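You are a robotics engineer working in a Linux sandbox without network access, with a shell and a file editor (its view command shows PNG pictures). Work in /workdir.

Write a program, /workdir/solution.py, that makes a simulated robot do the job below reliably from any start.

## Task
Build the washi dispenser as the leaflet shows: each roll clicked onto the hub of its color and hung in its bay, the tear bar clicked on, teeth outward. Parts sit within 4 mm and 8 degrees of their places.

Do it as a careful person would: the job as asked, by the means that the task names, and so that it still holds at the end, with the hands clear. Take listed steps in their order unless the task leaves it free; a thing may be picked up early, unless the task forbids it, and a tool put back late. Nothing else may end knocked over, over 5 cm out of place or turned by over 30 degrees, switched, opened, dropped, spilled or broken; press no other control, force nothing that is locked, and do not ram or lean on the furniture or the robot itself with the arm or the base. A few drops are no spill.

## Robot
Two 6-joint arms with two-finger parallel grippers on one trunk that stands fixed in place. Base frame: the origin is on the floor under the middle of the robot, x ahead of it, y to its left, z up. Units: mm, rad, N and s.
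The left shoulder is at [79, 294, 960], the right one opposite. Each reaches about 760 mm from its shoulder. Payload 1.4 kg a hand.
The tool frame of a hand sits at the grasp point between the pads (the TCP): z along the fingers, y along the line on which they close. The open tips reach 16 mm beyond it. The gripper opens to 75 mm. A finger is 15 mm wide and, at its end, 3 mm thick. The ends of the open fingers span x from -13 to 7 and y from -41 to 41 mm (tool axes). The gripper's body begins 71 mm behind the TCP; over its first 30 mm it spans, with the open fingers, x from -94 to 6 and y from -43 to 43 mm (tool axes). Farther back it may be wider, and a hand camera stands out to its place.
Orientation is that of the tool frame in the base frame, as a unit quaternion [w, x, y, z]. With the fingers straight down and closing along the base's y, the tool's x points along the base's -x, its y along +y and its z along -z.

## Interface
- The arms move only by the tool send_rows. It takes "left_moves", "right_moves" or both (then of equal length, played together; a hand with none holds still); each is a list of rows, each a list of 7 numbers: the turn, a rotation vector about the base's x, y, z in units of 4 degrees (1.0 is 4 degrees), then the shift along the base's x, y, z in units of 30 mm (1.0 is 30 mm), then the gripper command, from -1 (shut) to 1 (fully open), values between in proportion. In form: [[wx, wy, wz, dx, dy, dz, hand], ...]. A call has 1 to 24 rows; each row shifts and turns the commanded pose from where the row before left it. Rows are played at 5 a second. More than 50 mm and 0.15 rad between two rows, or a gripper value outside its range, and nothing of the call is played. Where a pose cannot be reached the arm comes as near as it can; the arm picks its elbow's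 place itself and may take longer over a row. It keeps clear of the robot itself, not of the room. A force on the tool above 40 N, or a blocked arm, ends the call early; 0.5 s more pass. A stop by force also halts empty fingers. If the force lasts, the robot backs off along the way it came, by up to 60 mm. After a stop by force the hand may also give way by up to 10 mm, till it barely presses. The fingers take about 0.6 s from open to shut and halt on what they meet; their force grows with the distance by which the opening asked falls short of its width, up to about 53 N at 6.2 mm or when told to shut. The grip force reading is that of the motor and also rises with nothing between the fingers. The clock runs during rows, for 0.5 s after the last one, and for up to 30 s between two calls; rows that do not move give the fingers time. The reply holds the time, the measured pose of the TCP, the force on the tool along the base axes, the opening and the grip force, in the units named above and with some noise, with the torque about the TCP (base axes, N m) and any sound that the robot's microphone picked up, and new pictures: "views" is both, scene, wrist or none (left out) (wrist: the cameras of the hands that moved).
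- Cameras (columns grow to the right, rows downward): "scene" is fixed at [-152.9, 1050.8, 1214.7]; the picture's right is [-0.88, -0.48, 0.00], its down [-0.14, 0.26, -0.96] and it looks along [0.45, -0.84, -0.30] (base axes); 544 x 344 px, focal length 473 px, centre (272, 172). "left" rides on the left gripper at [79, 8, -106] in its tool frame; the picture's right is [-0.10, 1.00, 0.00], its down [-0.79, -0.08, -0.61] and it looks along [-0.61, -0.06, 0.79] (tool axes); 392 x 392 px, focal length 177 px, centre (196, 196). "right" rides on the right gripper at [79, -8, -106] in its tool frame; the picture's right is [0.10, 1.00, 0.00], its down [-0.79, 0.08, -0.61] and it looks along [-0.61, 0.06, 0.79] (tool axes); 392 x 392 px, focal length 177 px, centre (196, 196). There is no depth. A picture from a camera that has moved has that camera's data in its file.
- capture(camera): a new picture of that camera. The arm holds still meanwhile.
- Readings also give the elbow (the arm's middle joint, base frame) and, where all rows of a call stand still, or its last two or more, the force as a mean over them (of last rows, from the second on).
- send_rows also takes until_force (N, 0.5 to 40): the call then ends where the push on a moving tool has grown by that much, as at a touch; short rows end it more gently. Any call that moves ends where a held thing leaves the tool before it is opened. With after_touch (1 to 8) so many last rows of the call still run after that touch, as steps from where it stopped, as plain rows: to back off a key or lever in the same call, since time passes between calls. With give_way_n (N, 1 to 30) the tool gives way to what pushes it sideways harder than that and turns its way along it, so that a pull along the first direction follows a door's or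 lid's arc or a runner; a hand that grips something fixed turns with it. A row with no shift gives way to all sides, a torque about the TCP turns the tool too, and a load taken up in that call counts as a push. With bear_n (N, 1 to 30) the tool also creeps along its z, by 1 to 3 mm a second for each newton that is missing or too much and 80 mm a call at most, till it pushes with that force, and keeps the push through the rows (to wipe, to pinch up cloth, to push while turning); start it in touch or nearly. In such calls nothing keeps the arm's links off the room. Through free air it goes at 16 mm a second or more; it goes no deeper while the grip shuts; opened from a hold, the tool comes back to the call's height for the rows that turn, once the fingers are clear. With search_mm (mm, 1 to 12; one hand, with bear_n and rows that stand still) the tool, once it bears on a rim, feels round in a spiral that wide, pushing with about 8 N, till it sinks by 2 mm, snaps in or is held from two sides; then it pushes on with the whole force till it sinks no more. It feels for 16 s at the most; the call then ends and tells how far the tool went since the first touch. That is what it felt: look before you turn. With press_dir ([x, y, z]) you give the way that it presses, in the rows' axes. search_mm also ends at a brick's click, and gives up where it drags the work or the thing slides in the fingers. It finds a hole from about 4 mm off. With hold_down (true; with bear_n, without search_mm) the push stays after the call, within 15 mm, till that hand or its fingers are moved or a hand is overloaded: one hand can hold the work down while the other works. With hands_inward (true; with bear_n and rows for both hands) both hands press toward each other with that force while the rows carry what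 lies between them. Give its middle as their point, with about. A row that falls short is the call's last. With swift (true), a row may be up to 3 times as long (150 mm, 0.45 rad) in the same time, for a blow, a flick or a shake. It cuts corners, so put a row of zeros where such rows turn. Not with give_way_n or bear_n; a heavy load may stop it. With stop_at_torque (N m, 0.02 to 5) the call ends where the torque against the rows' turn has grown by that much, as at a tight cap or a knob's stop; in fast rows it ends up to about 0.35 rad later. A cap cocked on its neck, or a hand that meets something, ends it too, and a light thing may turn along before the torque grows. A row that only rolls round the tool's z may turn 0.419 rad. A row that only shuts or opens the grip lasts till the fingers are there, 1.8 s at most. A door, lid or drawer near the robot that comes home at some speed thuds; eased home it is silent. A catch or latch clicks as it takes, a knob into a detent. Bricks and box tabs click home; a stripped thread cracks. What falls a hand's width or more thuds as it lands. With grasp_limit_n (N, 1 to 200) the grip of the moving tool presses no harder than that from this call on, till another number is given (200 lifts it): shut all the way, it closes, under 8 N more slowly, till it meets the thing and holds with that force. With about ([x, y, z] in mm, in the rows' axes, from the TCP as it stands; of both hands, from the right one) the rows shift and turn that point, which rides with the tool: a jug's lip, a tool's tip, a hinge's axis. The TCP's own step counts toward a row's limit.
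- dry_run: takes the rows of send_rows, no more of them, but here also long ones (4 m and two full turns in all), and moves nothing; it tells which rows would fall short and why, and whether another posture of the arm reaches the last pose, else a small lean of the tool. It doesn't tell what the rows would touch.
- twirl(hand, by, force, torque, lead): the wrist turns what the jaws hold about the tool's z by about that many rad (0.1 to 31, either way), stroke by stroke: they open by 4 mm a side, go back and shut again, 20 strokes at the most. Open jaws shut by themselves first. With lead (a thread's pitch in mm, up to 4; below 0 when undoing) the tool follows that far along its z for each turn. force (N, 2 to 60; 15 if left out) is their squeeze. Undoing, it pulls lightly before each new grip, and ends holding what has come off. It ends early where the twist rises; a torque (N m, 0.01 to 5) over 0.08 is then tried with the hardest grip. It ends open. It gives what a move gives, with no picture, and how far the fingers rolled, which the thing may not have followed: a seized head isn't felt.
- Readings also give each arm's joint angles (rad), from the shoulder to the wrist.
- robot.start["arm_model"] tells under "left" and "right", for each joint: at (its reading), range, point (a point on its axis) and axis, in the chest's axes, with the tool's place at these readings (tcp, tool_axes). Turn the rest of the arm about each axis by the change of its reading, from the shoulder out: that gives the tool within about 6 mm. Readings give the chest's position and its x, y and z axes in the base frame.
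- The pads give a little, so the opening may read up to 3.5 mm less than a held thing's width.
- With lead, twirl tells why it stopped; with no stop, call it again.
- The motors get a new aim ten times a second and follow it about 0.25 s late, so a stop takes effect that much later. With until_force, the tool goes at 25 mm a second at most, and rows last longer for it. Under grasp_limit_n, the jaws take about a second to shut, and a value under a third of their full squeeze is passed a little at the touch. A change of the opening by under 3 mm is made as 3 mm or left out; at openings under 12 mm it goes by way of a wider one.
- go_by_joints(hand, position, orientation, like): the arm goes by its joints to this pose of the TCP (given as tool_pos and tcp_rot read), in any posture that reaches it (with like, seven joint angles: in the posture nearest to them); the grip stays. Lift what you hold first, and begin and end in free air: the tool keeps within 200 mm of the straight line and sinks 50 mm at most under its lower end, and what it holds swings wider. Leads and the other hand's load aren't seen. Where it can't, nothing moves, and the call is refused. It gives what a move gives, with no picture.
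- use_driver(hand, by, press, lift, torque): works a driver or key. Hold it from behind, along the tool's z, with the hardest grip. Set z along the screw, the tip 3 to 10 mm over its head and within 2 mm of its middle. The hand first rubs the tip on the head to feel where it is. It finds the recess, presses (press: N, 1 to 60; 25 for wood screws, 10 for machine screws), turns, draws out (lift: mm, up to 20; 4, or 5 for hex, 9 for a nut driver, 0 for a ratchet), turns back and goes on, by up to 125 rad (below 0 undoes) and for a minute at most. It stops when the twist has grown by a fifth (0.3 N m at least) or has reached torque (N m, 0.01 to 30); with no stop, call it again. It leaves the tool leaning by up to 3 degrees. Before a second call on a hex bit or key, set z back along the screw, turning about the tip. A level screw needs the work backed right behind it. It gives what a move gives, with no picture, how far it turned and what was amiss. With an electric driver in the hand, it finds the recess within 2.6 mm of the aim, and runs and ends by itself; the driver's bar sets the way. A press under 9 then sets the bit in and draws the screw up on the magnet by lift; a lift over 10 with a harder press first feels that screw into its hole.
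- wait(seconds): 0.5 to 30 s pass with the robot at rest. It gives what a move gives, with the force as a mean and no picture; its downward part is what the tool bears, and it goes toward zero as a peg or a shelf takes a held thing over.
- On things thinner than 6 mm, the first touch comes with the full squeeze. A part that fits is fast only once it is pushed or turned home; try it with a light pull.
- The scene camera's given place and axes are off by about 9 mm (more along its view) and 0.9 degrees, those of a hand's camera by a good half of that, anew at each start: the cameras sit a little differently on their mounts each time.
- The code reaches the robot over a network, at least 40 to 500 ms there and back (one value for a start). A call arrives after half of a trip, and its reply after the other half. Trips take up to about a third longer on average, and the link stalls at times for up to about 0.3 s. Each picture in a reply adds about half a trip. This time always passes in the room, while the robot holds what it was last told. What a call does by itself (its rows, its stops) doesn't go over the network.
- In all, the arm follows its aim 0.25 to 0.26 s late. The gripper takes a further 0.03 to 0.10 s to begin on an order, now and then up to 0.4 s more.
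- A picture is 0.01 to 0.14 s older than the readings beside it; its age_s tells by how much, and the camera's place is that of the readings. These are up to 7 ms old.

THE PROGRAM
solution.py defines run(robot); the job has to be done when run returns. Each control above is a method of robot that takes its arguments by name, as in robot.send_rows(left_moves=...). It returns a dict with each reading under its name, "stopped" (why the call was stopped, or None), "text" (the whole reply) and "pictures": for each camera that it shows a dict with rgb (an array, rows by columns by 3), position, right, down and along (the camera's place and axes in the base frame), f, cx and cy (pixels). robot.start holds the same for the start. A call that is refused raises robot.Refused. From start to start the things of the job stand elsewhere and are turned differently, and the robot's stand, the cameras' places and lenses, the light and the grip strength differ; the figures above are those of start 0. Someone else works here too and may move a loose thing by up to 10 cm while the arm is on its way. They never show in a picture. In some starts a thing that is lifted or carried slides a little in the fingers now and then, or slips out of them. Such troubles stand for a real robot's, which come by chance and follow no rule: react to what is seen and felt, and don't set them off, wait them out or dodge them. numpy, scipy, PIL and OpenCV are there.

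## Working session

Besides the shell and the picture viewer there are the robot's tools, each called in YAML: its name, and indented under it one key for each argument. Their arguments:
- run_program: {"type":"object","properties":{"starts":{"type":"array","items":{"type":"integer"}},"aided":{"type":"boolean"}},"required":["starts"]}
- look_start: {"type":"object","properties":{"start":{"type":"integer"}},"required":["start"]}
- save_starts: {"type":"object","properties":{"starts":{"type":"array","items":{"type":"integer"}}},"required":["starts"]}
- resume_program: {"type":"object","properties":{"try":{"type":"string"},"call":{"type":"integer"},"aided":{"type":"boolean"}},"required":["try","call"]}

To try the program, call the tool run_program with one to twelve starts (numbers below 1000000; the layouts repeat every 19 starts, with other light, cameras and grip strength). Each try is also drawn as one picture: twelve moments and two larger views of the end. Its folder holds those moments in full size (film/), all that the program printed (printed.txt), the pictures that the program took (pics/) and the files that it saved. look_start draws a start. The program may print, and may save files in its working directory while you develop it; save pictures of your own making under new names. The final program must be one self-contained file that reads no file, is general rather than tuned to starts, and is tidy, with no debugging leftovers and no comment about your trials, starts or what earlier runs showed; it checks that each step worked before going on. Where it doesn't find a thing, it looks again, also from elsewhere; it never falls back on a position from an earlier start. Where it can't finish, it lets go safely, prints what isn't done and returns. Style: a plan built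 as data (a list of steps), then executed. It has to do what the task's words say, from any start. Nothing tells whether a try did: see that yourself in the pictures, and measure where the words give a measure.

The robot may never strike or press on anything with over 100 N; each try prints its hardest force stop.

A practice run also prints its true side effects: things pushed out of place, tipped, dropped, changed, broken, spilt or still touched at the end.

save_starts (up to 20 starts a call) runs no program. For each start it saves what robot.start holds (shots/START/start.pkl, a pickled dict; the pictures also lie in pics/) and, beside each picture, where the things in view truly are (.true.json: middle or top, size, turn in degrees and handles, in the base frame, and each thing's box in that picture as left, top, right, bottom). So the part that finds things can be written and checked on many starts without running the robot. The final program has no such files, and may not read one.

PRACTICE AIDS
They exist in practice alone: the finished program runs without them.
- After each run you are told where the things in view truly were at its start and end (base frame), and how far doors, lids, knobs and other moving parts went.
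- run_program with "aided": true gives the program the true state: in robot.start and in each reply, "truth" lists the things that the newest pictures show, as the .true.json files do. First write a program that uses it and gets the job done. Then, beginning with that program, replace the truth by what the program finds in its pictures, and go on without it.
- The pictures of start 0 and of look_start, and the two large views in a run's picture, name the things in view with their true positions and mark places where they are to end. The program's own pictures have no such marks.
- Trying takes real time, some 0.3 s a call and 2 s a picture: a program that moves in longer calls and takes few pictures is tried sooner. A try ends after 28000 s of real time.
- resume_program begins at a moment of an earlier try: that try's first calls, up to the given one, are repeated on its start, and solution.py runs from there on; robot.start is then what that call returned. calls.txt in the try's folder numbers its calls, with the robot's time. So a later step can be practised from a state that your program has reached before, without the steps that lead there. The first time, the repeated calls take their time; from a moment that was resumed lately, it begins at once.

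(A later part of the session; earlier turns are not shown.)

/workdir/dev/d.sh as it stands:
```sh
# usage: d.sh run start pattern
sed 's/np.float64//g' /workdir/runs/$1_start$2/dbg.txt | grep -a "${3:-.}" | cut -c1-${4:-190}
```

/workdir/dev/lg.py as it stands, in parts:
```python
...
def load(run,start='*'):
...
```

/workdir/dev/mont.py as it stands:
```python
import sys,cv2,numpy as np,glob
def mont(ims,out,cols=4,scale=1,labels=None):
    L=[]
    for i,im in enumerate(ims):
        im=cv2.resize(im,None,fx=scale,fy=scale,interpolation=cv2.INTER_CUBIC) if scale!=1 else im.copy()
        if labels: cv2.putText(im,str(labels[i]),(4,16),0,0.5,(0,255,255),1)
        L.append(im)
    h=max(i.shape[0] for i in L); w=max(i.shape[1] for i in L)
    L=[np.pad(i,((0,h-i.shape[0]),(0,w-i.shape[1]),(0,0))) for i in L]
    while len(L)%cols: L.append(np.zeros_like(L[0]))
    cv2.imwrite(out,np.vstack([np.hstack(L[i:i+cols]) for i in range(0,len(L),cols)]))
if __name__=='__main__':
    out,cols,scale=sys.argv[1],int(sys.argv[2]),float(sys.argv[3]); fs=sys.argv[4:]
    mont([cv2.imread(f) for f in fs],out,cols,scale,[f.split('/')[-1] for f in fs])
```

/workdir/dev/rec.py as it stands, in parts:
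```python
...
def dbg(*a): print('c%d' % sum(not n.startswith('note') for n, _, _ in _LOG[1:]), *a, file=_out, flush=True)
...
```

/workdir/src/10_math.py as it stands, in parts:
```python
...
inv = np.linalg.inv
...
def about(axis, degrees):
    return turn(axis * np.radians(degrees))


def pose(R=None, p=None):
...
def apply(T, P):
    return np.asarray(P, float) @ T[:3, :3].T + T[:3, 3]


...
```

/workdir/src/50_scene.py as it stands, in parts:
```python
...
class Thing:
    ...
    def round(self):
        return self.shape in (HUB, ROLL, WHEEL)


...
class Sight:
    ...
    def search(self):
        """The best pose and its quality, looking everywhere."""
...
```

```bash
cd /workdir; cat > dev/err.py <<'E'
# compares estimates with the logged truth (aided runs)
exec(open('/workdir/dev/lg.py').read())
from collections import defaultdict
def tname(n): return n.split()[0]+' washi roll' if 'roll' in n else {'holder':'hub holder','stand':'dispenser stand'}.get(n,n)
def frame(P):
    A=[];B=[]; last={}
    for p,nx in zip(P,P[1:]):
        tr={t['name']:t for t in p['truth'] or []}; before=dict(p['things'])
        for n,T in nx['things']:
            if T is not None and tname(n) in tr and n!='tear bar' and (before.get(n) is None or not np.allclose(before[n],T)) and T[2,3]<20 and abs(T[2,2])>.9999:
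                last[(n,tuple(tr[tname(n)]['centre']))]=T[:2,3]
    A=np.array(list(last.values())); B=np.array([k[1][:2] for k in last])
    f=lambda x:((B-x[:2])@about(Z,x[2])[:2,:2]-A).ravel()
    x=least_squares(f,[*np.median(B-A,0),0],loss='cauchy',f_scale=.5).x
    return inv(pose(about(Z,x[2]),[x[0],x[1],748])),np.median(abs(f(x))),len(A)
if __name__=='__main__':
  E=defaultdict(list)
  for d in sorted(glob.glob('/workdir/runs/%s_start*'%sys.argv[1])):
    s=d.split('start')[-1]; log,P=load(int(d.split('/')[-1][:3]),s); F,res,n=frame(P); i=-1; mine=defaultdict(list)
    for nm,kw,r in log:
        if nm=='note:pic': i+=1
        if nm in('note:feel','note:offered'):
            p=P[i]; tr={t['name']:t for t in p['truth'] or []}; name=kw['shape']
            if tname(name) not in tr or name in('stand',): continue
            tool=p['T']@inv(p['mount']); est=tool@kw['hold'] if 'hold' in kw else kw['T']; c=est[:3,3]
            if name=='tear bar': c=apply(est,[0,-1.6,4.15])
            e=c-apply(F,tr[tname(name)]['centre']); k=name.split()[1] if 'on its' not in name else 'wheelF' if abs((inv(tool)@est)[1,2])>.9 else 'wheel'
            if nm=='note:offered': k='off-'+k
            if p['located']: E[k].append(np.r_[e@tool[:3,:3],e]); mine[k].append(np.r_[e@tool[:3,:3],p['side']=='left'])
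    print(s,'frame %.2f %d'%(res,n),*['%s%s %s'%(k,'LR'[1-l],np.round(np.median(np.array(v)[np.array(v)[:,3]==l,:3],0),1).tolist()) for k,v in mine.items() if k in('hub','wheelF') for l in (0,1) if (np.array(v)[:,3]==l).sum()>2])
  for k,v in E.items(): v=np.array(v); print(k,len(v),'tool med',np.median(v[:,:3],0),'mad',1.48*np.median(abs(v-np.median(v,0)),0)[:3],'world med',np.median(v[:,3:],0),'max',abs(v[:,:3]).max(0))
E
python3 dev/err.py 017
```

```text
1 frame 0.30 33 hubL [-0.2, -0.1, 0.2] wheelFR [-0.0, -0.4, 0.1]
10 frame 0.28 37 hubL [-0.1, -0.1, 0.0] wheelFR [-0.2, -0.0, 0.5]
11 frame 0.38 29 hubL [0.4, 0.1, -0.2] wheelFR [0.1, 0.3, 0.4]
18 frame 0.42 24 wheelFR [0.4, 0.0, -0.7] wheelFL [0.0, -0.0, -0.8] hubL [0.1, -0.1, -0.4]
3 frame 0.29 27 hubL [0.3, -0.2, -0.0] wheelFR [1.7, 0.1, -1.7] wheelFL [0.4, 0.3, -0.1]
4 frame 0.33 25 hubL [0.1, 0.0, -0.2] wheelFR [1.4, -0.0, -1.1] wheelFL [0.4, -0.0, -0.6]
6 frame 0.34 19 hubL [-0.3, -0.1, 0.4] wheelFR [0.5, -0.1, -0.1] wheelFL [0.8, -0.1, -1.4]
8 frame 0.31 50 hubL [0.3, -0.1, -0.4] wheelFR [0.2, -0.2, -0.1]
hub 92 tool med [ 0.08 -0.08 -0.03] mad [0.4  0.31 0.48] world med [-0.06 -0.09  0.03] max [1.43 0.81 1.31]
roll 136 tool med [0.22 0.03 0.11] mad [0.52 0.42 0.56] world med [-0.17 -0.09 -0.14] max [3.09 0.89 2.56]
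wheel 101 tool med [-0.11  0.01  0.18] mad [0.45 0.41 0.48] world med [ 0.1  -0.07 -0.12] max [1.12 0.85 1.69]
off-wheelF 57 tool med [ 0.48  0.17 -0.59] mad [0.46 0.56 0.47] world med [-0.47 -0.19  0.18] max [1.69 1.88 2.04]
wheelF 94 tool med [ 0.25  0.03 -0.22] mad [0.6  0.4  1.06] world med [-0.32 -0.02  0.15] max [2.01 2.42 2.77]
bar 27 tool med [ 0.16  0.08 -0.6 ] mad [0.38 0.46 0.4 ] world med [-0.41 -0.17  0.52] max [2.95 0.93 1.72]
```

```bash
cd /workdir; cat > dev/catch.py <<'E'
import sys,re,glob,numpy as np
for d in sorted(glob.glob('/workdir/runs/%s_start*'%sys.argv[1])):
    L=open(d+'/dbg.txt',errors='ignore').read().split('\n'); seq=[]; name=''; yaw=0
    def flush():
        if any('!' in s for s in seq) and re.search(sys.argv[2],name): print(d[-7:],name[:18],goal,' '.join(seq))
    for i,l in enumerate(L):
        if ' goal ' in l: flush(); seq=[]; name=l.split('goal ')[1].split(' -')[0]; goal=re.findall(r'\[(.*?)\]',l)[0].split()[2]
        if 'search stand' in l: v=list(map(float,re.findall(r'\[(.*?)\]',l)[1].split())); yaw=np.arctan2(v[1],v[0])
        if ' lower ' in l:
            v=np.array(list(map(float,re.findall(r'\[(.*?)\]',l)[0].split()))); f=list(map(float,re.findall(r'\[(.*?)\]',l)[1].split()))
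            if 'on its' in name: c,s=np.cos(yaw),np.sin(yaw); v[:2]=c*v[0]+s*v[1],-s*v[0]+c*v[1]
            c='CATCH' in L[i+1] or 'CATCH' in L[i+2] and 'lower' not in L[i+1]
            lev=int(l.split()[2])
            if c or 'lower' not in L[i+1] or len(sys.argv)>3: seq.append('%s(%.1f %.1f %.1f/%d f%.0f)'%('!' if c else '',*v[:3],lev,f[2]))
    flush()
E
python3 dev/catch.py 017 "hub$|roll$" | grep -v "on it"; python3 dev/catch.py 017 "on its" v | grep -v start10
```

```text
start10 purple hub 18. !(0.2 0.5 4.7/1 f8) !(-0.6 -0.6 4.6/0 f8) !(0.9 -0.3 4.4/0 f12) !(-1.3 0.7 4.4/0 f11) !(0.6 1.7 4.3/0 f11) (0.3 -1.9 0.6/-2 f3)
start18 green roll 0. !(0.1 0.1 6.6/2 f1) (0.5 -0.1 0.2/-2 f3)
_start4 green roll 0. !(1.1 0.3 21.7/18 f1) (-0.5 0.8 0.3/-2 f2)
_start6 pink roll 0. !(-0.2 0.7 17.3/14 f5) (1.1 -1.0 1.5/-2 f5)
_start6 yellow roll -0. !(0.2 1.1 17.4/14 f4) (0.8 -1.2 1.1/-2 f4)
_start8 pink hub 18. !(0.9 0.4 5.0/1 f8) !(-1.5 -0.2 4.7/0 f10) !(-0.9 -0.0 4.7/0 f10) !(0.5 -1.0 4.5/0 f9) !(0.8 1.7 3.9/0 f8) (-0.9 0.9 0.4/-2 f4)
start11 pink roll on its h 50. (0.0 -0.1 25.4/24 f0) (0.3 0.6 20.7/20 f-1) (0.1 0.0 18.5/16 f-0) !(-0.2 -0.3 17.7/12 f5) (0.8 0.2 18.2/17 f-0) (0.3 0.8 14.5/13 f2) (0.8 1.0 11.1/9 f0) (1.2 0.4 6.3/5 f-0) (1.5 0.8 1.9/1 f-1) (1.2 1.6 -0.0/0 f0)
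start11 yellow roll on its 50. (-0.2 0.6 23.8/24 f1) (-0.1 0.0 20.6/20 f0) (0.1 -0.2 19.1/16 f8) !(-0.5 0.7 18.2/12 f8) (1.1 0.1 18.8/18 f0) (1.7 -0.1 14.0/14 f0) (1.8 -0.4 10.7/10 f1) (1.6 -0.3 5.9/6 f1) (2.3 -0.4 1.3/2 f2) (2.5 0.2 0.3/0 f1)
_start3 green roll on its  52. (0.3 -0.1 22.1/22 f1) (0.9 0.3 19.6/18 f6) !(-0.2 0.9 18.1/14 f8) (1.7 -0.6 20.1/18 f4) !(1.6 0.5 19.2/14 f6) (-1.3 -0.9 19.4/19 f0) (-1.9 -1.0 15.1/15 f1) (-1.4 -0.2 10.7/11 f0) (-1.4 0.3 8.1/7 f1) (-1.3 -0.0 4.0/3 f2) (-1.6 -0.4 1.2/0 f0)
```

```bash
cd /workdir; cat > tmp/t.py <<'E'
__name__='x'; exec(open('/workdir/dev/err.py').read())
for s in (1,3,4,6,8,10,11,18):
    log,P=load(17,s); i=-1; out=defaultdict(list); last={}
    F,res,n=frame(P)
    for nm,kw,r in log:
        if nm=='note:pic': i+=1
        if nm=='note:feel':
            p=P[i]; tr={t['name']:t for t in p['truth'] or []}; name=kw['shape']
            if tname(name) not in tr or name in('stand','tear bar'): continue
            tool=p['T']@inv(p['mount']); est=tool@kw['hold']; tilt=np.degrees(np.arccos(est[2,2]))
            t=tr.get(name.split()[0]+' hub') if 'hub' in name else None
            if not t: continue
            if 'on its' in name and abs(kw['hold'][1,2])>.9 and abs(tilt-90)<3 and est[2,3]<90:
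                S=dict(p['things'])['stand']; e=(est[:3,3]-apply(F,tr[tname(name)]['centre']))@S[:3,:3]; es=(S[:2,3]-apply(F,tr['dispenser stand']['centre'])[:2])@S[:2,:2]
                last[name]='%s %.0f/%s e%.1f s%.1f w%.1f'%(p['side'][0],tilt,t.get('tilt'),e[0],es[0],p['width'])
            if 'on its' not in name and est[2,3]<30 and tilt<3: last[name]='%.0f/%s'%(tilt,t.get('tilt'))
    print(s,'hub',[v for k,v in last.items() if 'on its' not in k],'wheel',[v for k,v in last.items() if 'on its' in k])
E
python3 tmp/t.py
```

```text
1 hub ['0/0', '0/0', '0/1', '0/0'] wheel ['r 90/90 e-0.0 s0.2 w17.9', 'r 90/89 e-0.6 s0.2 w17.9', 'r 90/89 e-0.0 s0.3 w17.9', 'r 90/90 e-1.0 s0.1 w17.9']
3 hub ['0/0', '0/0', '0/1', '0/0'] wheel ['l 90/90 e-0.4 s-0.3 w17.9', 'l 90/89 e-0.3 s-0.2 w17.9', 'l 90/90 e-0.2 s-0.2 w17.9', 'r 90/90 e-0.1 s-0.3 w17.9']
4 hub ['0/1', '0/0', '0/1', '0/0'] wheel ['l 90/90 e0.6 s-0.3 w17.7', 'r 90/90 e0.1 s-0.3 w17.7', 'l 90/91 e0.7 s-0.3 w17.7', 'r 90/90 e0.1 s-0.3 w17.9']
6 hub ['0/0', '1/1', '0/0'] wheel ['l 90/90 e0.5 s0.4 w18.0', 'r 90/91 e0.4 s0.3 w18.0']
8 hub ['0/1', '0/1', '0/0', '0/0'] wheel ['r 90/90 e-0.3 s0.3 w17.8', 'r 90/90 e-0.2 s0.3 w18.1', 'r 90/89 e-0.1 s0.4 w18.1']
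10 hub ['1/0', '0/0', '0/0', '0/1'] wheel ['r 90/88 e-1.2 s0.1 w15.8', 'r 90/90 e0.2 s0.2 w17.8', 'r 90/91 e0.4 s0.2 w17.8', 'r 90/89 e0.2 s0.3 w18.0']
11 hub ['0/0', '1/0', '0/0', '0/0'] wheel ['r 90/90 e0.5 s-0.2 w17.9', 'r 90/91 e0.9 s-0.2 w17.9', 'r 90/91 e1.1 s-0.1 w18.2', 'r 90/90 e0.2 s1.1 w17.9']
18 hub ['0/0', '0/1', '1/1'] wheel ['r 90/90 e-0.0 s-0.5 w17.9', 'r 90/91 e0.1 s-0.5 w17.8', 'l 90/91 e0.2 s-0.6 w17.9', 'r 90/90 e-0.6 s-0.4 w17.9']
```

```bash
cd /workdir; sh dev/d.sh 017 8 . 150 | awk '/^c4[0-9] feel/,/^c60 CATCH/' | grep -v travel; sh dev/d.sh 017 8 "search pink hub" 150 | head -3; sh dev/d.sh 017 10 . 150 | awk '/^c57[0-9] feel/,/^c591 CATCH/' | grep -v travel;  sh dev/d.sh 017 10 "^c6[23]. search purple hub" 150
```

```text
c47 feel pink hub [-1.45 -0.06 12.33] [-0.6  -0.06  0.95 -0.11 -0.2   0.02] 0.83 27.5
c47 goal pink hub -0.52 [-40.  40.  18.] tool z [-0.   -0.17 -0.99]
c50 feel pink hub [-1.52  0.02 12.43] [-0.07  0.08  0.1  -0.04 -0.05  0.01] 0.84 27.3
c50 confirm holder [ 40.16 204.78  -0.01] moved [ 0.04 -0.2   0.   -0.    0.    0.02] 0.89
c50 above True [ 0.29 -1.6   9.47  0.06  0.29  0.15]
c56 feel pink hub [-1.51  0.02 12.53] [ 0.01 -0.    0.1   0.04  0.3  -0.01] 0.83 27.3
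c56 confirm holder [ 40.18 204.8   -0.01] moved [ 0.03  0.02  0.   -0.    0.    0.02] 0.88
c56 above True [ 0.68 -1.25 -0.49  0.31 -0.13 -0.14]
c58 lower 5 [ 0.75  0.13  6.89 -0.05 -0.45 -0.1 ] [ 0.3 -0.5  1.1]
c59 lower 1 [ 0.86  0.43  4.98 -0.05 -0.43  0.06] [-0.4  0.8  7.6]
c60 CATCH pink hub 5.0 next [-0.5  0.   0. ]
c23 search pink hub [-37.88 185.87  15.17] [-0.32 -0.    0.95] 0.84
c33 search pink hub [-37.87 185.93  15.45] [-0.32  0.    0.95] 0.85
c105 search pink hub [ -0.77 244.63  18.  ] [-0.  0.  1.] 0.91
c576 feel purple hub [-0.16  0.05 12.97] [ 0.39  0.05  0.93  0.03  0.63 -0.01] 0.62 27.4
c576 goal purple hub -0.27 [-40.  40.  18.] tool z [ 0.05  0.18 -0.98]
c578 feel purple hub [-0.12  0.06 13.05] [ 0.04  0.02  0.08  0.07  0.61 -0.02] 0.67 27.4
c578 confirm holder [ 39.82 204.71   0.03] moved [-0.17 -0.3   0.    0.   -0.   -0.32] 0.88
c578 above True [-1.05 -0.2   9.11 -0.52  0.18  0.14]
c584 feel purple hub [-0.18  0.01 12.87] [-0.06 -0.06 -0.18 -0.03 -0.37  0.01] 0.66 27.4
c584 confirm holder [ 39.78 204.71   0.03] moved [-0.04 -0.    0.    0.   -0.   -0.04] 0.86
c584 above True [-0.29  1.04 -0.47  0.39 -0.04  0.14]
c589 lower 5 [ 0.26  0.9   6.21  0.1  -0.05  0.08] [ 0.3 -1.3  0.3]
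c590 lower 1 [ 0.16  0.52  4.71  0.03  0.06 -0.08] [2.1 0.6 7.9]
c591 CATCH purple hub 4.7 next [-0.5 -0.5  0. ]
c635 search purple hub [  0.2  245.72  18.  ] [-0. -0.  1.] 0.79
```

```bash
cd /workdir; ls; wc -l src/*.py dev/*.py; cat src/10_math.py src/20_picture.py src/30_shapes.py
```

```text
__pycache__
dev
pics
runs
shots
solution.py
src
src_v1
start0
tmp
   171 src/10_math.py
   212 src/20_picture.py
   214 src/30_shapes.py
    60 src/35_parts.py
   181 src/40_arm.py
   170 src/50_scene.py
   252 src/60_bench.py
   248 src/65_grips.py
   240 src/70_hands.py
   248 src/80_job.py
    39 dev/base0.py
    13 dev/body.py
    17 dev/body2.py
    15 dev/catch.py
    30 dev/e1.py
    30 dev/e2.py
    56 dev/e3.py
    23 dev/e4.py
    33 dev/e5.py
    47 dev/e6.py
    33 dev/e7.py
     4 dev/ed.py
    31 dev/err.py
    20 dev/feas.py
    18 dev/feelset.py
    24 dev/feeltest.py
    78 dev/fing0.py
    32 dev/kin.py
    80 dev/lg.py
    11 dev/lows.py
     8 dev/lows2.py
    87 dev/mat0.py
   189 dev/mock.py
    14 dev/mont.py
     1 dev/none.py
    33 dev/rec.py
    88 dev/shape0.py
    33 dev/shape1.py
     6 dev/slides.py
    17 dev/smoke.py
    13 dev/t_find.py
    34 dev/vis0.py
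  3153 total
import copy
import functools
import itertools
from collections import Counter, namedtuple

import cv2
import numpy as np
from scipy.ndimage import gaussian_filter1d
from scipy.optimize import least_squares
from scipy.spatial import ConvexHull
from scipy.spatial.distance import cdist
from scipy.spatial.transform import Rotation

X, Y, Z = np.eye(3)
inv = np.linalg.inv
norm = np.linalg.norm


class Trouble(Exception):
    """A step did not work out; the caller looks again and retries or gives up."""


# ---------------------------------------------------------------- poses

def unit(v):
    return v / (norm(v, axis=-1, keepdims=True) + 1e-12)


def turn(v):
    """Rotation matrices of rotation vectors."""
    v = np.asarray(v, float)
    return cv2.Rodrigues(v)[0] if v.ndim == 1 else Rotation.from_rotvec(v).as_matrix()


def turn_of(R):
    return Rotation.from_matrix(R).as_rotvec()


def about(axis, degrees):
    return turn(axis * np.radians(degrees))


def pose(R=None, p=None):
    T = np.eye(4)
    if R is not None:
        T[:3, :3] = R
    if p is not None:
        T[:3, 3] = p
    return T


def apply(T, P):
    return np.asarray(P, float) @ T[:3, :3].T + T[:3, 3]


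def apply_all(poses, P):
    poses = np.asarray(poses)
    return P @ poses[:, :3, :3].transpose(0, 2, 1) + poses[:, None, :3, 3]


def shifted(T, d):
    return pose(T[:3, :3], T[:3, 3] + d)


def nudged(T, d):
    """T shifted by d[:3] and turned about its own origin by d[3:], both in world axes."""
    return pose(turn(d[3:]) @ T[:3, :3], T[:3, 3] + d[:3])


def gap(T, T0):
    """The nudge that takes T0 to T."""
    return np.r_[T[:3, 3] - T0[:3, 3], turn_of(T[:3, :3] @ T0[:3, :3].T)]


def spread(mm, degrees):
    return np.array([mm] * 3 + [np.radians(degrees)] * 3)


def angle_about(axis, a, b):
    """Signed angle from a to b as seen along the axis."""
    along = (a * axis).sum(-1) * (b * axis).sum(-1)
    return np.arctan2((np.cross(a, b) * axis).sum(-1), (a * b).sum(-1) - along)


def heading(v):
    return np.degrees(np.arctan2(v[1], v[0]))


def wrap(degrees):
    return (degrees + 180) % 360 - 180


def aim(yaw, lean=0.0, side=0.0):
    """Hand orientation: camera behind the heading yaw, fingers leaning ahead by lean."""
    return about(Z, yaw) @ about(Y, -lean) @ about(X, side) @ np.diag([-1.0, 1.0, -1.0])


def with_axis(axis, p):
    """A pose at p whose z is the given axis."""
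    axis = unit(np.asarray(axis, float))
    x = unit(np.cross(Y if abs(axis[1]) < 0.9 else X, axis))
    return pose(np.c_[x, np.cross(axis, x), axis], p)


# ---------------------------------------------------------------- kinematics

class Chain:
    """One arm's six joints in the base frame, as the robot describes them."""

    JOINTS = [0, 1, 3, 4, 5, 6]

    def __init__(self, start, side):
        model = start["arm_model"][side]
        chest = pose(np.array(start["chest axes"]).T, start["chest position"])
        self.at = np.array(model["at"])[self.JOINTS]
        self.limits = np.array(model["range"])[self.JOINTS]
        self.points = apply(chest, np.array(model["point"])[self.JOINTS])
        self.axes = unit(np.array(model["axis"])[self.JOINTS] @ chest[:3, :3].T)
        R = turn(turn_of(chest[:3, :3] @ np.array(model["tool_axes"]).T))
        self.tool = pose(R, apply(chest, model["tcp"]))
        p, a = self.points, self.axes
        self.wrist = p[5] + a[5] * ((p[4] - p[5]) @ a[5])

    def forward(self, q):
        """The tool's pose, and the joints' points and axes."""
        T, points, axes = np.eye(4), [], []
        for p, a, angle in zip(self.points, self.axes, q - self.at):
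            points.append(T[:3, :3] @ p + T[:3, 3])
            axes.append(T[:3, :3] @ a)
            R = turn(a * angle)
            T = T @ pose(R, p - R @ p)
        return T @ self.tool, np.array(points), np.array(axes)

    def inverse(self, T):
        """Joint angles for a stack of poses, and how far each is from any limit or the trunk (rad)."""
        p, a = self.points, self.axes
        n = a[1]

        def spin(axis, angle, v):
            return np.einsum("nij,nj->ni", turn(axis * angle[:, None]), v + np.zeros((len(T), 3)))

        D = T @ inv(self.tool)
        wrist = D[:, :3, :3] @ self.wrist + D[:, :3, 3]
        from_trunk = np.hypot(wrist[:, 0], np.maximum(np.abs(wrist[:, 1]) - 150, 0)) / 200 - 1
        t0 = angle_about(a[0], self.wrist - p[0], wrist - p[0])
        wrist = spin(a[0], -t0, wrist - p[0]) + p[0]
        roll_axis = spin(a[0], -t0, D[:, :3, :3] @ a[5])
        pitch = angle_about(n, np.cross(n, a[5]), np.cross(n, roll_axis))
        t4 = angle_about(a[4], a[5], spin(n, -pitch, roll_axis))
        rest = spin(a[4], -t4, spin(n, -pitch, spin(a[0], -t0, D[:, :3, :3] @ a[4])))
        t5 = angle_about(a[5], a[4], rest)
        reach = wrist + spin(n, pitch, p[3] - self.wrist) - p[1]
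        upper, fore = p[2] - p[1], p[3] - p[2]
        cos = ((reach ** 2).sum(1) - upper @ upper - fore @ fore) / (2 * norm(upper) * norm(fore))
        bend = angle_about(n, upper, fore)
        t2 = np.sign(bend) * np.arccos(np.clip(cos, -1, 1)) - bend
        t1 = angle_about(n, upper + spin(n, t2, fore), reach)
        turns = np.c_[t0, t1, t2 * (a[2] @ n), (pitch - t1 - t2) * (a[3] @ n), t4, t5]
        middle = self.limits.mean(1)
        q = (self.at + turns - middle + np.pi) % (2 * np.pi) - np.pi + middle
        room = np.minimum(q - self.limits[:, 0], self.limits[:, 1] - q).min(1)
        stretch = np.arccos(np.clip(cos, -1, 1)) - 0.3 - np.maximum(cos - 1, 0)
        return q, np.min([room, stretch, from_trunk], 0)

    def weight_torques(self, q):
        """Rough gravity torque on each joint (N m); the joints sag in proportion."""
        T, p, a = self.forward(q)
        centres = np.array([(p[1] + p[2]) / 2, (p[2] + p[3]) / 2, p[4], p[5], apply(T, [-40, 0, -90])])
        load = np.array([1.2, 1.0, 0.4, 0.4, 0.7]) * 9.81e-3 * np.triu(np.ones((6, 6)))[:, 1:]
        lever = load @ centres - load.sum(1)[:, None] * p
        return a[:, 1] * lever[:, 0] - a[:, 0] * lever[:, 1]


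# ---------------------------------------------------------------- pictures and the mat

MAT = np.array([170.0, 340.0])       # half sizes; the world frame is the middle of the mat's top
GRID = np.array([150.0, 320.0])      # half sizes of the printed grid
MAT_HEIGHT = 748.0
HUES = {"pink": (312, 356, 0.18), "yellow": (40.5, 70, 0.38), "green": (85, 172, 0.18),
        "purple": (255, 308, 0.18), "red": (348, 378, 0.45), "wood": (18, 44, 0.25)}   # from, to, least saturation


def read_at(image, uv, how=cv2.INTER_LINEAR):
    uv = np.asarray(uv, np.float32)
    flat = uv.reshape(-1, 2)
    rows = np.pad(flat, ((0, -len(flat) % 512 + 512), (0, 0))).reshape(-1, 512, 2)
    out = cv2.remap(image, rows, None, how, borderMode=cv2.BORDER_REPLICATE)
    return out.reshape(-1, *image.shape[2:])[:len(flat)].reshape(uv.shape[:-1] + image.shape[2:])


def camera_reading(data):
    R = np.array([data["right"], data["down"], data["along"]]).T
    return pose(turn(turn_of(R)), data["position"])


class Picture:
    """A camera picture with the camera's pose T in the world frame."""

    def __init__(self, data, T, arm=None):
        if arm:
            self.mount, self.width, self.held, self.hold = arm.mount, arm.width, arm.held, arm.hold
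        self.rgb = np.ascontiguousarray(data["rgb"], np.uint8)
        self.f, self.c = data["f"], np.array([data["cx"], data["cy"]]) - 0.5
        self.size = np.array(self.rgb.shape[1::-1])
        self.T, self.located, self.masks = T, False, {}
        self.tone = (self.rgb.astype(np.float32) / 255) ** 1.5
        self.soft = cv2.GaussianBlur(self.rgb.astype(np.float32), (0, 0), 0.7)
        r, g, b = np.moveaxis(self.soft, 2, 0)
        self.blue = (b - r > 0.15 * (b + r + 10)) & (g > 1.15 * r) & (b > 1.05 * g)

    @property
    def eye(self):
        return self.T[:3, 3]

    @property
    def tool(self):
        return self.T @ inv(self.mount)

    def mask(self, colour):
        if colour not in self.masks:
            hue, saturation, value = np.moveaxis(cv2.cvtColor(self.soft / 255, cv2.COLOR_RGB2HSV), 2, 0)
            low, high, least = HUES[colour]
            self.masks[colour] = ((hue - low) % 360 < high - low) & (saturation > least) & (value > 0.09)
        return self.masks[colour]

    def nearness(self, colour):
        """One on and beside the colour's area, and little farther away."""
        if ("near", colour) not in self.masks:
            away = cv2.distanceTransform((~self.mask(colour)).astype(np.uint8), cv2.DIST_L2, 3).clip(0, 20)
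            self.masks["near", colour] = 0.08 + 0.92 * np.exp(-(away / 2.2) ** 2)
        return self.masks["near", colour]

    def placed(self, T):
        """The same picture with its camera's pose given in another frame."""
        other = copy.copy(self)
        other.T = T
        return other

    def project(self, P):
        Q = (np.asarray(P, float) - self.eye) @ self.T[:3, :3]
        return Q[..., :2] / np.maximum(Q[..., 2:], 1.0) * self.f + self.c

    def rays(self, uv):
        d = (np.asarray(uv, float) - self.c) / self.f
        return np.concatenate([d, np.ones(d.shape[:-1] + (1,))], -1) @ self.T[:3, :3].T

    def on_plane(self, uv, z=0.0):
        d = self.rays(uv)
        return self.eye + d * (z - self.eye[2]) / np.minimum(d[..., 2:], -1e-3)

    def inside(self, uv, border=3):
        return ((uv > border) & (uv < self.size - 1 - border)).all(-1)

    def pixels(self):
        return np.dstack(np.meshgrid(np.arange(self.size[0]), np.arange(self.size[1])))

    def homography(self, T):
        K = np.array([[self.f, 0, self.c[0]], [0, self.f, self.c[1]], [0, 0, 1]])
        return K @ inv(T)[:3][:, [0, 1, 3]]


class MatFinder:
    """Finds a picture's camera pose from the mat's outline and its printed grid.

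    A mark is a pixel known to lie on the line where one world axis has a given value."""

    def __init__(self, pic):
        self.pic = pic
        self.pure = cv2.erode(pic.blue.astype(np.uint8), np.ones((5, 5))).astype(np.float32)
        level = np.log(pic.rgb.sum(2, dtype=np.float32) + 30)
        mean = cv2.GaussianBlur(level * self.pure, (0, 0), 2.5)
        mean /= cv2.GaussianBlur(self.pure, (0, 0), 2.5) + 1e-4
        self.ridges = np.clip(level - mean, -0.1, 0.15) * self.pure

    def outline(self, margin):
        """Pixels, with normals, where the blue area's hull meets the table."""
        pic = self.pic
        near = (np.abs(pic.on_plane(pic.pixels())[..., :2]) < MAT + margin).all(2)
        mask = cv2.morphologyEx((pic.blue & near).astype(np.uint8), cv2.MORPH_OPEN, np.ones((3, 3)))
        found = cv2.findContours(mask, cv2.RETR_EXTERNAL, cv2.CHAIN_APPROX_NONE)[0]
        found = [c for c in found if cv2.contourArea(c) > 300]
        if not found:
            return np.zeros((0, 2)), np.zeros((0, 2))
        hull = cv2.convexHull(np.vstack(found))
        P = np.vstack(found)[::2, 0].astype(float)
        P = P[[cv2.pointPolygonTest(hull, (u, v), True) < 2 for u, v in P]]
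        warmth = pic.soft[..., 0] - pic.soft[..., 2]
        smooth = cv2.GaussianBlur(warmth, (0, 0), 1.5)
        N = unit(read_at(np.dstack([cv2.Sobel(smooth, -1, 1, 0), cv2.Sobel(smooth, -1, 0, 1)]), P))
        Q = P[:, None] + np.arange(-2.5, 3.51, 0.25)[:, None] * N[:, None]
        profile = read_at(warmth, Q)
        half = (profile[:, :1] + profile[:, -1:]) / 2
        offset = 0.25 * np.clip((half - profile) / 4 + 0.5, 0, 1).sum(1) - 2.3
        keep = pic.inside(Q, 1).all(1) & (profile[:, -1] > 15)
        return (P + offset[:, None] * N)[keep], N[keep]

    def outline_marks(self, P, N, sigma):
        W = self.pic.on_plane(P)
        along = self.pic.on_plane(P + N[:, ::-1] * [-1, 1]) - W
        axis = (np.abs(along[:, 0]) > np.abs(along[:, 1])).astype(int)
        return np.c_[P, axis, np.sign(W[np.arange(len(W)), axis]) * MAT[axis], np.full(len(P), sigma)]

    def grid_marks(self, period, length):
        """One mark for each stretch of each grid line, from the picture seen from straight above."""
        pic, half = self.pic, GRID + 10
        H = pic.homography(pic.T) @ np.array([[0.5, 0, -half[0]], [0, 0.5, -half[1]], [0, 0, 1]])
        coords = [np.arange(-h, h, 0.5) for h in half]
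        size = (len(coords[0]), len(coords[1]))
        seen = H[2, 0] * np.arange(size[0]) + H[2, 1] * np.arange(size[1])[:, None] + H[2, 2] > 20
        seen &= (np.abs(coords[0]) < GRID[0] + 5) & (np.abs(coords[1]) < GRID[1] + 5)[:, None]
        ridges, pure = (cv2.warpPerspective(im, H, size, flags=cv2.INTER_LINEAR | cv2.WARP_INVERSE_MAP) * seen
                        for im in (self.ridges, self.pure))
        marks, n, reach = [], 2 * length, int(2 * min(0.45 * period, 9.5))
        for axis, lines in enumerate([np.arange(-GRID[0], GRID[0] + 1, period), np.arange(GRID[1], -GRID[1] - 1, -period)]):
            bands = size[1 - axis] // n
            value, weight = ((im.T if axis else im)[:bands * n].reshape(bands, n, -1) for im in (ridges, pure))
            total = weight.sum(1) + 1e-3
            middle = (weight * coords[1 - axis][:bands * n].reshape(bands, n, 1)).sum(1) / total
            column = (2 * (lines + half[axis])).astype(int)
            window = gaussian_filter1d(value.sum(1) / total, 1.2, axis=1)[:, column[:, None] + np.arange(-reach, reach + 1)]
            best = np.clip(window.argmax(2), 1, 2 * reach - 1)
            a, b, c = (np.take_along_axis(window, (best + o)[..., None], 2)[..., 0] for o in (-1, 0, 1))
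            offset = 0.5 * (best - reach + 0.5 * (a - c) / np.minimum(a - 2 * b + c, -1e-9))
            band, line = np.nonzero((b > 0.012) & (b > a) & (b > c) & (total[:, column] > n / 2))
            W = np.zeros((len(band), 3))
            W[:, axis], W[:, 1 - axis] = lines[line] + offset[band, line], middle[band, column[line]]
            sigma = np.clip(0.02 / b[band, line], 0.3, 2) * (1 if period == 10 else 2)
            marks.append(np.c_[pic.project(W), np.full(len(W), axis), lines[line], sigma])
        return np.vstack(marks)

    def misses(self, T, marks):
        H = inv(self.pic.homography(T))
        line = H[marks[:, 2].astype(int)] - marks[:, 3:4] * H[2]
        return ((line[:, :2] * marks[:, :2]).sum(1) + line[:, 2]) / norm(line[:, :2], axis=1)

    def settle(self, marks, guess, doubt, scale):
        """Moves the camera to fit the marks; returns the information matrix of its pose."""
        steps = spread(0.01, 0.005)
        for _ in range(3):
            T = self.pic.T
            r = self.misses(T, marks)
            J = np.array([self.misses(nudged(T, d), marks) - r for d in np.diag(steps)]).T / steps
            w = 1 / (1 + (r / scale) ** 2) ** 2 / marks[:, 4] ** 2
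            info = J.T @ (J * w[:, None]) + np.diag(doubt ** -2)
            self.pic.T = nudged(T, -np.linalg.solve(info, J.T @ (w * r) + gap(T, guess) / doubt ** 2))
        return info

    def locate(self, doubt):
        """Refines the picture's pose from a guess that is good to about doubt; None if it can't."""
        guess, rough = self.pic.T, doubt[0] > 4
        P, N = self.outline(70 if rough else 25)
        stages = [(50, 30, 6), (50, 30, 3), (50, 30, 1.5), (10, 20, 1), (10, 20, 0.6)]
        if rough and len(P):
            for scale in (40, 20, 10, 5, 2):
                self.settle(self.outline_marks(P, N, max(2, scale / 2)), guess, doubt, scale)
        for period, length, scale in stages:
            grid = self.grid_marks(period, length)
            info = self.settle(np.r_[grid, self.outline_marks(P, N, 2.0)], guess, doubt, scale)
        hits = np.abs(self.misses(self.pic.T, grid)) < 0.5
        plausible = (np.abs(gap(self.pic.T, guess)) < 4 * doubt).all()
        if doubt[0] > 10:
            border = self.outline_marks(P, N, 2.0)
            met = border[np.abs(self.misses(self.pic.T, border)) < 1.5, 2]
            plausible &= min(np.sum(met == 0), np.sum(met == 1)) > 12
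        if hits.sum() < 40 or hits.mean() < 0.7 or not plausible:
            self.pic.T = guess
            return None
        self.pic.located = True
        return info


def rough_mat_place(start):
    """Where the mat's middle lies in the base frame, from the blue in the first pictures."""
    xs, ys = np.arange(100, 900, 5.0), np.arange(-750, 750, 5.0)
    W = np.dstack(np.meshgrid(xs, ys, indexing="ij") + (np.full((len(xs), len(ys)), MAT_HEIGHT),))
    votes = np.zeros(W.shape[:2], np.float32)
    for data in start["pictures"].values():
        pic = Picture(data, camera_reading(data))
        wood = (pic.soft[..., 0] > 1.15 * pic.soft[..., 2]) & (pic.soft[..., 0] > 70)
        uv = pic.project(W)
        votes += read_at(pic.blue - 0.7 * wood.astype(np.float32), uv) * pic.inside(uv)
    score = cv2.blur(votes, (int(MAT[1] * 0.4), int(MAT[0] * 0.4)))
    return W[np.unravel_index(score.argmax(), score.shape)]


# ---------------------------------------------------------------- shapes

def box(xs, ys, zs):
    return np.array(list(itertools.product(xs, ys, zs)), float)


def prism(profile, xs):
    return np.array([(x, y, z) for x in xs for y, z in profile], float)


def rectangle(ys, zs):
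    return [(ys[0], zs[0]), (ys[1], zs[0]), (ys[1], zs[1]), (ys[0], zs[1])]


def line(a, b, step=3.0):
    """Rows of a point and a direction along a straight edge."""
    a, b = np.array(a, float), np.array(b, float)
    t = np.linspace(0, 1, max(1, int(norm(b - a) / step)) + 2)[1:-1, None]
    return np.c_[a + t * (b - a), np.tile(unit(b - a), (len(t), 1))]


def prism_lines(profile, xs):
    sides = list(zip(profile, profile[1:] + profile[:1]))
    return ([line((x, *a), (x, *b)) for x in xs for a, b in sides]
            + [line((xs[0], *a), (xs[1], *a)) for a in profile])


def circle(r, z, centre=(0, 0), count=None):
    a = np.linspace(0, 2 * np.pi, count or max(12, int(2.5 * r)), endpoint=False)
    return np.c_[centre[0] + r * np.cos(a), centre[1] + r * np.sin(a), z + 0 * a, -np.sin(a), np.cos(a), 0 * a]


def lathe(*circles):
    return np.vstack([circle(r, z, count=16)[:, :3] for r, z in circles])


def ring(radii, zs):
    corners = np.array([circle(r, z, count=16)[:, :3] for r in radii for z in zs])
    return [np.r_[corners[:, i], corners[:, i - 1]] for i in range(16)]


class Shape:
    """Convex blocks, the edges that show on them, and round walls (radius, foot, top) about z."""

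    def __init__(self, blocks, edges=(), walls=()):
        self.blocks, self.walls = blocks, walls
        self.edges = np.vstack([np.zeros((0, 6)), *edges])
        faces = [np.unique(ConvexHull(b).equations.round(4), axis=0) for b in blocks]
        self.faces = np.array([np.resize(f, (max(map(len, faces)), 4)) for f in faces], np.float32)
        self.corners = np.vstack(blocks)
        self.bounds = np.array([self.corners.min(0), self.corners.max(0)])

    def skin(self):
        """Points all over the blocks' edges, for finding how near the shape comes to another."""
        points = [self.corners]
        for block in self.blocks:
            for i, j in {tuple(sorted(pair)) for f in ConvexHull(block).simplices for pair in itertools.combinations(f, 2)}:
                length = norm(block[i] - block[j])
                if length > 8:
                    points.append(line(block[i], block[j], 6 if length < 45 else 18)[:, :3])
        points = np.vstack(points)
        return points[np.unique((points / 4).round(), axis=0, return_index=True)[1]]

    def heights(self, P):
        flat = self.faces.reshape(-1, 4)
        return (np.asarray(P, np.float32) @ flat[:, :3].T + flat[:, 3]).reshape(-1, *self.faces.shape[:2])

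    def distance(self, P):
        """At most the distance of each point from the shape; below zero inside."""
        d = np.maximum(self.bounds[0] - P, P - self.bounds[1]).max(-1)
        near = d < 25
        d[near] = np.maximum(d[near], self.heights(P[near]).max(2).min(1))
        return d

    def between(self, P, eye):
        """A quick test whether the shape can be in the way at all."""
        return bool(((np.maximum(P.max(0), eye) > self.bounds[0]) & (np.minimum(P.min(0), eye) < self.bounds[1])).all())

    def hides(self, P, eye, grow=-0.4):
        start, end = self.heights(P) - grow, self.heights(eye) - grow
        t = start / np.where(start == end, 1e-9, start - end)
        enter = np.where(start > end, t, 0).max(2).clip(0)
        leave = np.where(start <= end, np.where(start == end, -start * 1e9, t), 1).min(2).clip(None, 1)
        return (enter < leave).any(1)

    def outline(self, eye):
        """The edges that show from the eye."""
        edges = [self.edges]
        for r, foot, top in self.walls:
            for sign in (-1, 1):
                a = np.arctan2(eye[1], eye[0]) + sign * np.arccos(min(1, r / (norm(eye[:2]) + 1e-6)))
                edges.append(line((r * np.cos(a), r * np.sin(a), foot), (r * np.cos(a), r * np.sin(a), top), 2))
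        edges = np.vstack(edges)
        return edges[~self.hides(edges[:, :3], eye)]

    def paint(self, pic, T):
        mask = np.zeros(pic.size[::-1], np.uint8)
        for block in self.blocks:
            W = apply(T, block)
            if ((W - pic.eye) @ pic.T[:3, 2]).min() > 10:
                cv2.fillConvexPoly(mask, cv2.convexHull((pic.project(W) * 8).round().astype(np.int32)), 1, shift=3)
        return mask > 0


TIP = 16.0
FINGER = [(TIP, -6.9, 5.8, 2.8), (-10, -30.3, 5.6, 7.5), (-40, -57.4, 5.9, 19.7), (-71, -94, 6, 28)]


@functools.lru_cache(None)
def fingers(opening):
    """Both fingers in the tool frame; FINGER lists a finger's z, back, front and thickness."""
    blocks, edges = [], []
    for s in (-1, 1):
        cuts = [box((back, front), (s * (opening / 2 + 0.05 * (TIP - z) - 0.1), s * (opening / 2 + thick)), (z,))
                for z, back, front, thick in FINGER]
        blocks += [np.r_[a, b] for a, b in zip(cuts, cuts[1:])]
        edges += [line(cuts[0][0], cuts[0][2], 5), line(cuts[0][0], cuts[1][0]), line(cuts[0][3], cuts[1][3]),
                  line(cuts[1][0], (cuts[1][0] + cuts[2][0]) / 2), line(cuts[1][3], cuts[2][3])]
    return Shape(blocks, edges)


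@functools.lru_cache(None)
def hand(opening):
    """The fingers with the gripper's body, the wrist, and the camera on its stick."""
    wide = max(45, opening / 2 + 30)
    return Shape(fingers(opening).blocks + [
        box((-94, 6), (-wide, wide), (-100, -71)), box((-88, 0), (-42, 42), (-190, -100)),
        box((62, 96), (-24, 24), (-128, -92)), box((0, 70), (-15, 15), (-150, -115))])


# ---------------------------------------------------------------- fitting shapes to pictures

Fit = namedtuple("Fit", "T support info")


def find_edges(pic, uv, N, reach, colour):
    """For each pixel, how far along its normal the likeliest edge (of that colour) lies, and how strong it is."""
    t = np.arange(-reach - 2, reach + 2.1, 0.5)
    Q = uv[:, None] + t[:, None] * N[:, None]
    along = (N[:, ::-1] * [-1, 1])[:, None]
    profile = read_at(pic.tone, np.array([Q - along, Q, Q + along]), cv2.INTER_CUBIC).mean(0)
    slope = norm(gaussian_filter1d(profile, 0.9, axis=1, order=1), axis=2)
    slope /= np.sqrt(profile.mean((1, 2)) + 0.03)[:, None]
    a, b, c = slope[:, 2:-4], slope[:, 3:-3], slope[:, 4:-2]
    peaks = b * (b >= a) * (b > c)
    if colour:
        peaks = np.minimum(peaks, 0.1) * read_at(pic.nearness(colour), Q[:, 3:-3]) + 0.02 * peaks
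    best = np.arange(len(uv)), (np.sqrt(peaks) * np.exp(-0.5 * (t[3:-3] / reach) ** 2)).argmax(1)
    a, b, c = a[best], b[best], c[best]
    offset = t[3:-3][best[1]] + 0.25 * np.clip((a - c) / np.minimum(a - 2 * b + c, -1e-9), -1, 1)
    return offset, np.clip((peaks[best] - 0.01) / 0.05, 0, 1)


def edge_rows(pic, edges, T, reach, colour=None):
    """Per edge point: how a nudge of T moves it across itself in the picture, its miss, its edge's strength,
    and its share, which is small where the points crowd."""
    W = apply(T, edges[:, :3])
    uv = pic.project(W)
    N = unit(pic.project(W + 0.1 * edges[:, 3:] @ T[:3, :3].T) - uv)[:, ::-1] * [-1, 1]
    depth = (W - pic.eye) @ pic.T[:3, 2]
    seen = pic.inside(uv, 4) & (depth > 15)
    if not seen.any():
        return np.zeros((0, 9))
    W, uv, N, depth = W[seen], uv[seen], N[seen], depth[seen]
    G = np.c_[N * pic.f, -(N * (uv - pic.c)).sum(1)] @ pic.T[:3, :3].T / depth[:, None]
    share = 1 / np.maximum(0, 1 - cdist(uv, uv) / 2.5).sum(1)
    return np.c_[G, np.cross(W - T[:3, 3], G), np.transpose(find_edges(pic, uv, N, reach, colour)), share]


def fit(outline, T, pics, doubt, reaches=(3, 2, 1.5, 1, 1), guess=None, colour=None):
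    """Moves T, within about doubt of the guess, till the edges that outline(pic, T) gives meet the pictures'."""
    guess = T if guess is None else guess
    prior = np.diag(doubt ** -2.0) if doubt.ndim == 1 else inv(doubt)
    for reach in reaches:
        rows = np.vstack([edge_rows(pic, outline(pic, T), T, reach, colour) for pic in pics])
        if len(rows) < 12:
            return Fit(T, 0.0, prior)
        J, (miss, strength, share) = rows[:, :6], rows[:, 6:].T
        trust = 10 * share * min(1, 40 * len(pics) / share.sum())
        step = np.zeros(6)
        for scale in (reach, reach / 2, reach / 3, reach / 3):
            w = trust * strength / (1 + ((miss - J @ step) / scale) ** 2) ** 2
            info = J.T @ (J * w[:, None]) + prior
            step = np.linalg.solve(info, J.T @ (w * miss) - prior @ gap(T, guess))
        T = nudged(T, step)
    return Fit(T, np.average(strength / (1 + ((miss - J @ step) / 0.6) ** 2), weights=share), info)


def find_mount(pics, nominal):
    """The camera's true pose in the tool frame, from the fingers' outline in its pictures."""
    pics = [pic.placed(nominal) for pic in pics]

    def outline(pic, T):
        return fingers(round(pic.width)).edges

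    shifts = box(np.arange(-16, 17), np.arange(-16, 17), (0,))[:, :2]
    grown = np.arange(0.86, 1.15, 0.02)
    contrast = 0
    for pic in pics:
        level = np.log(pic.soft.sum(2) + 40)
        edges = outline(pic, None)
        uv = pic.project(edges[:, :3])
        N = unit(pic.project(edges[:, :3] + 0.1 * edges[:, 3:]) - uv)[:, ::-1] * [-1, 1]
        N *= np.sign(N[:, :1] * edges[:, 1:2] * (np.abs(edges[:, 1:2]) - pic.width / 2 - 2.5))
        Q = (uv - pic.c) * grown[:, None, None, None] + pic.c + shifts[:, None]
        contrast += np.clip(read_at(level, Q + 2 * N) - read_at(level, Q - 2 * N), -0.5, 0.5).mean(2)
    size, shift = np.unravel_index(np.argmax(contrast), contrast.shape)
    reach = norm(nominal[:3, 3] - TIP * Z) / grown[size]
    T = pose(p=nominal[:3, :3] @ np.r_[shifts[shift] * reach / pics[0].f, reach * (1 - grown[size])])
    found = fit(outline, T, pics, spread(6, 0.5), guess=np.eye(4))
    return inv(found.T) @ nominal, found.support
```

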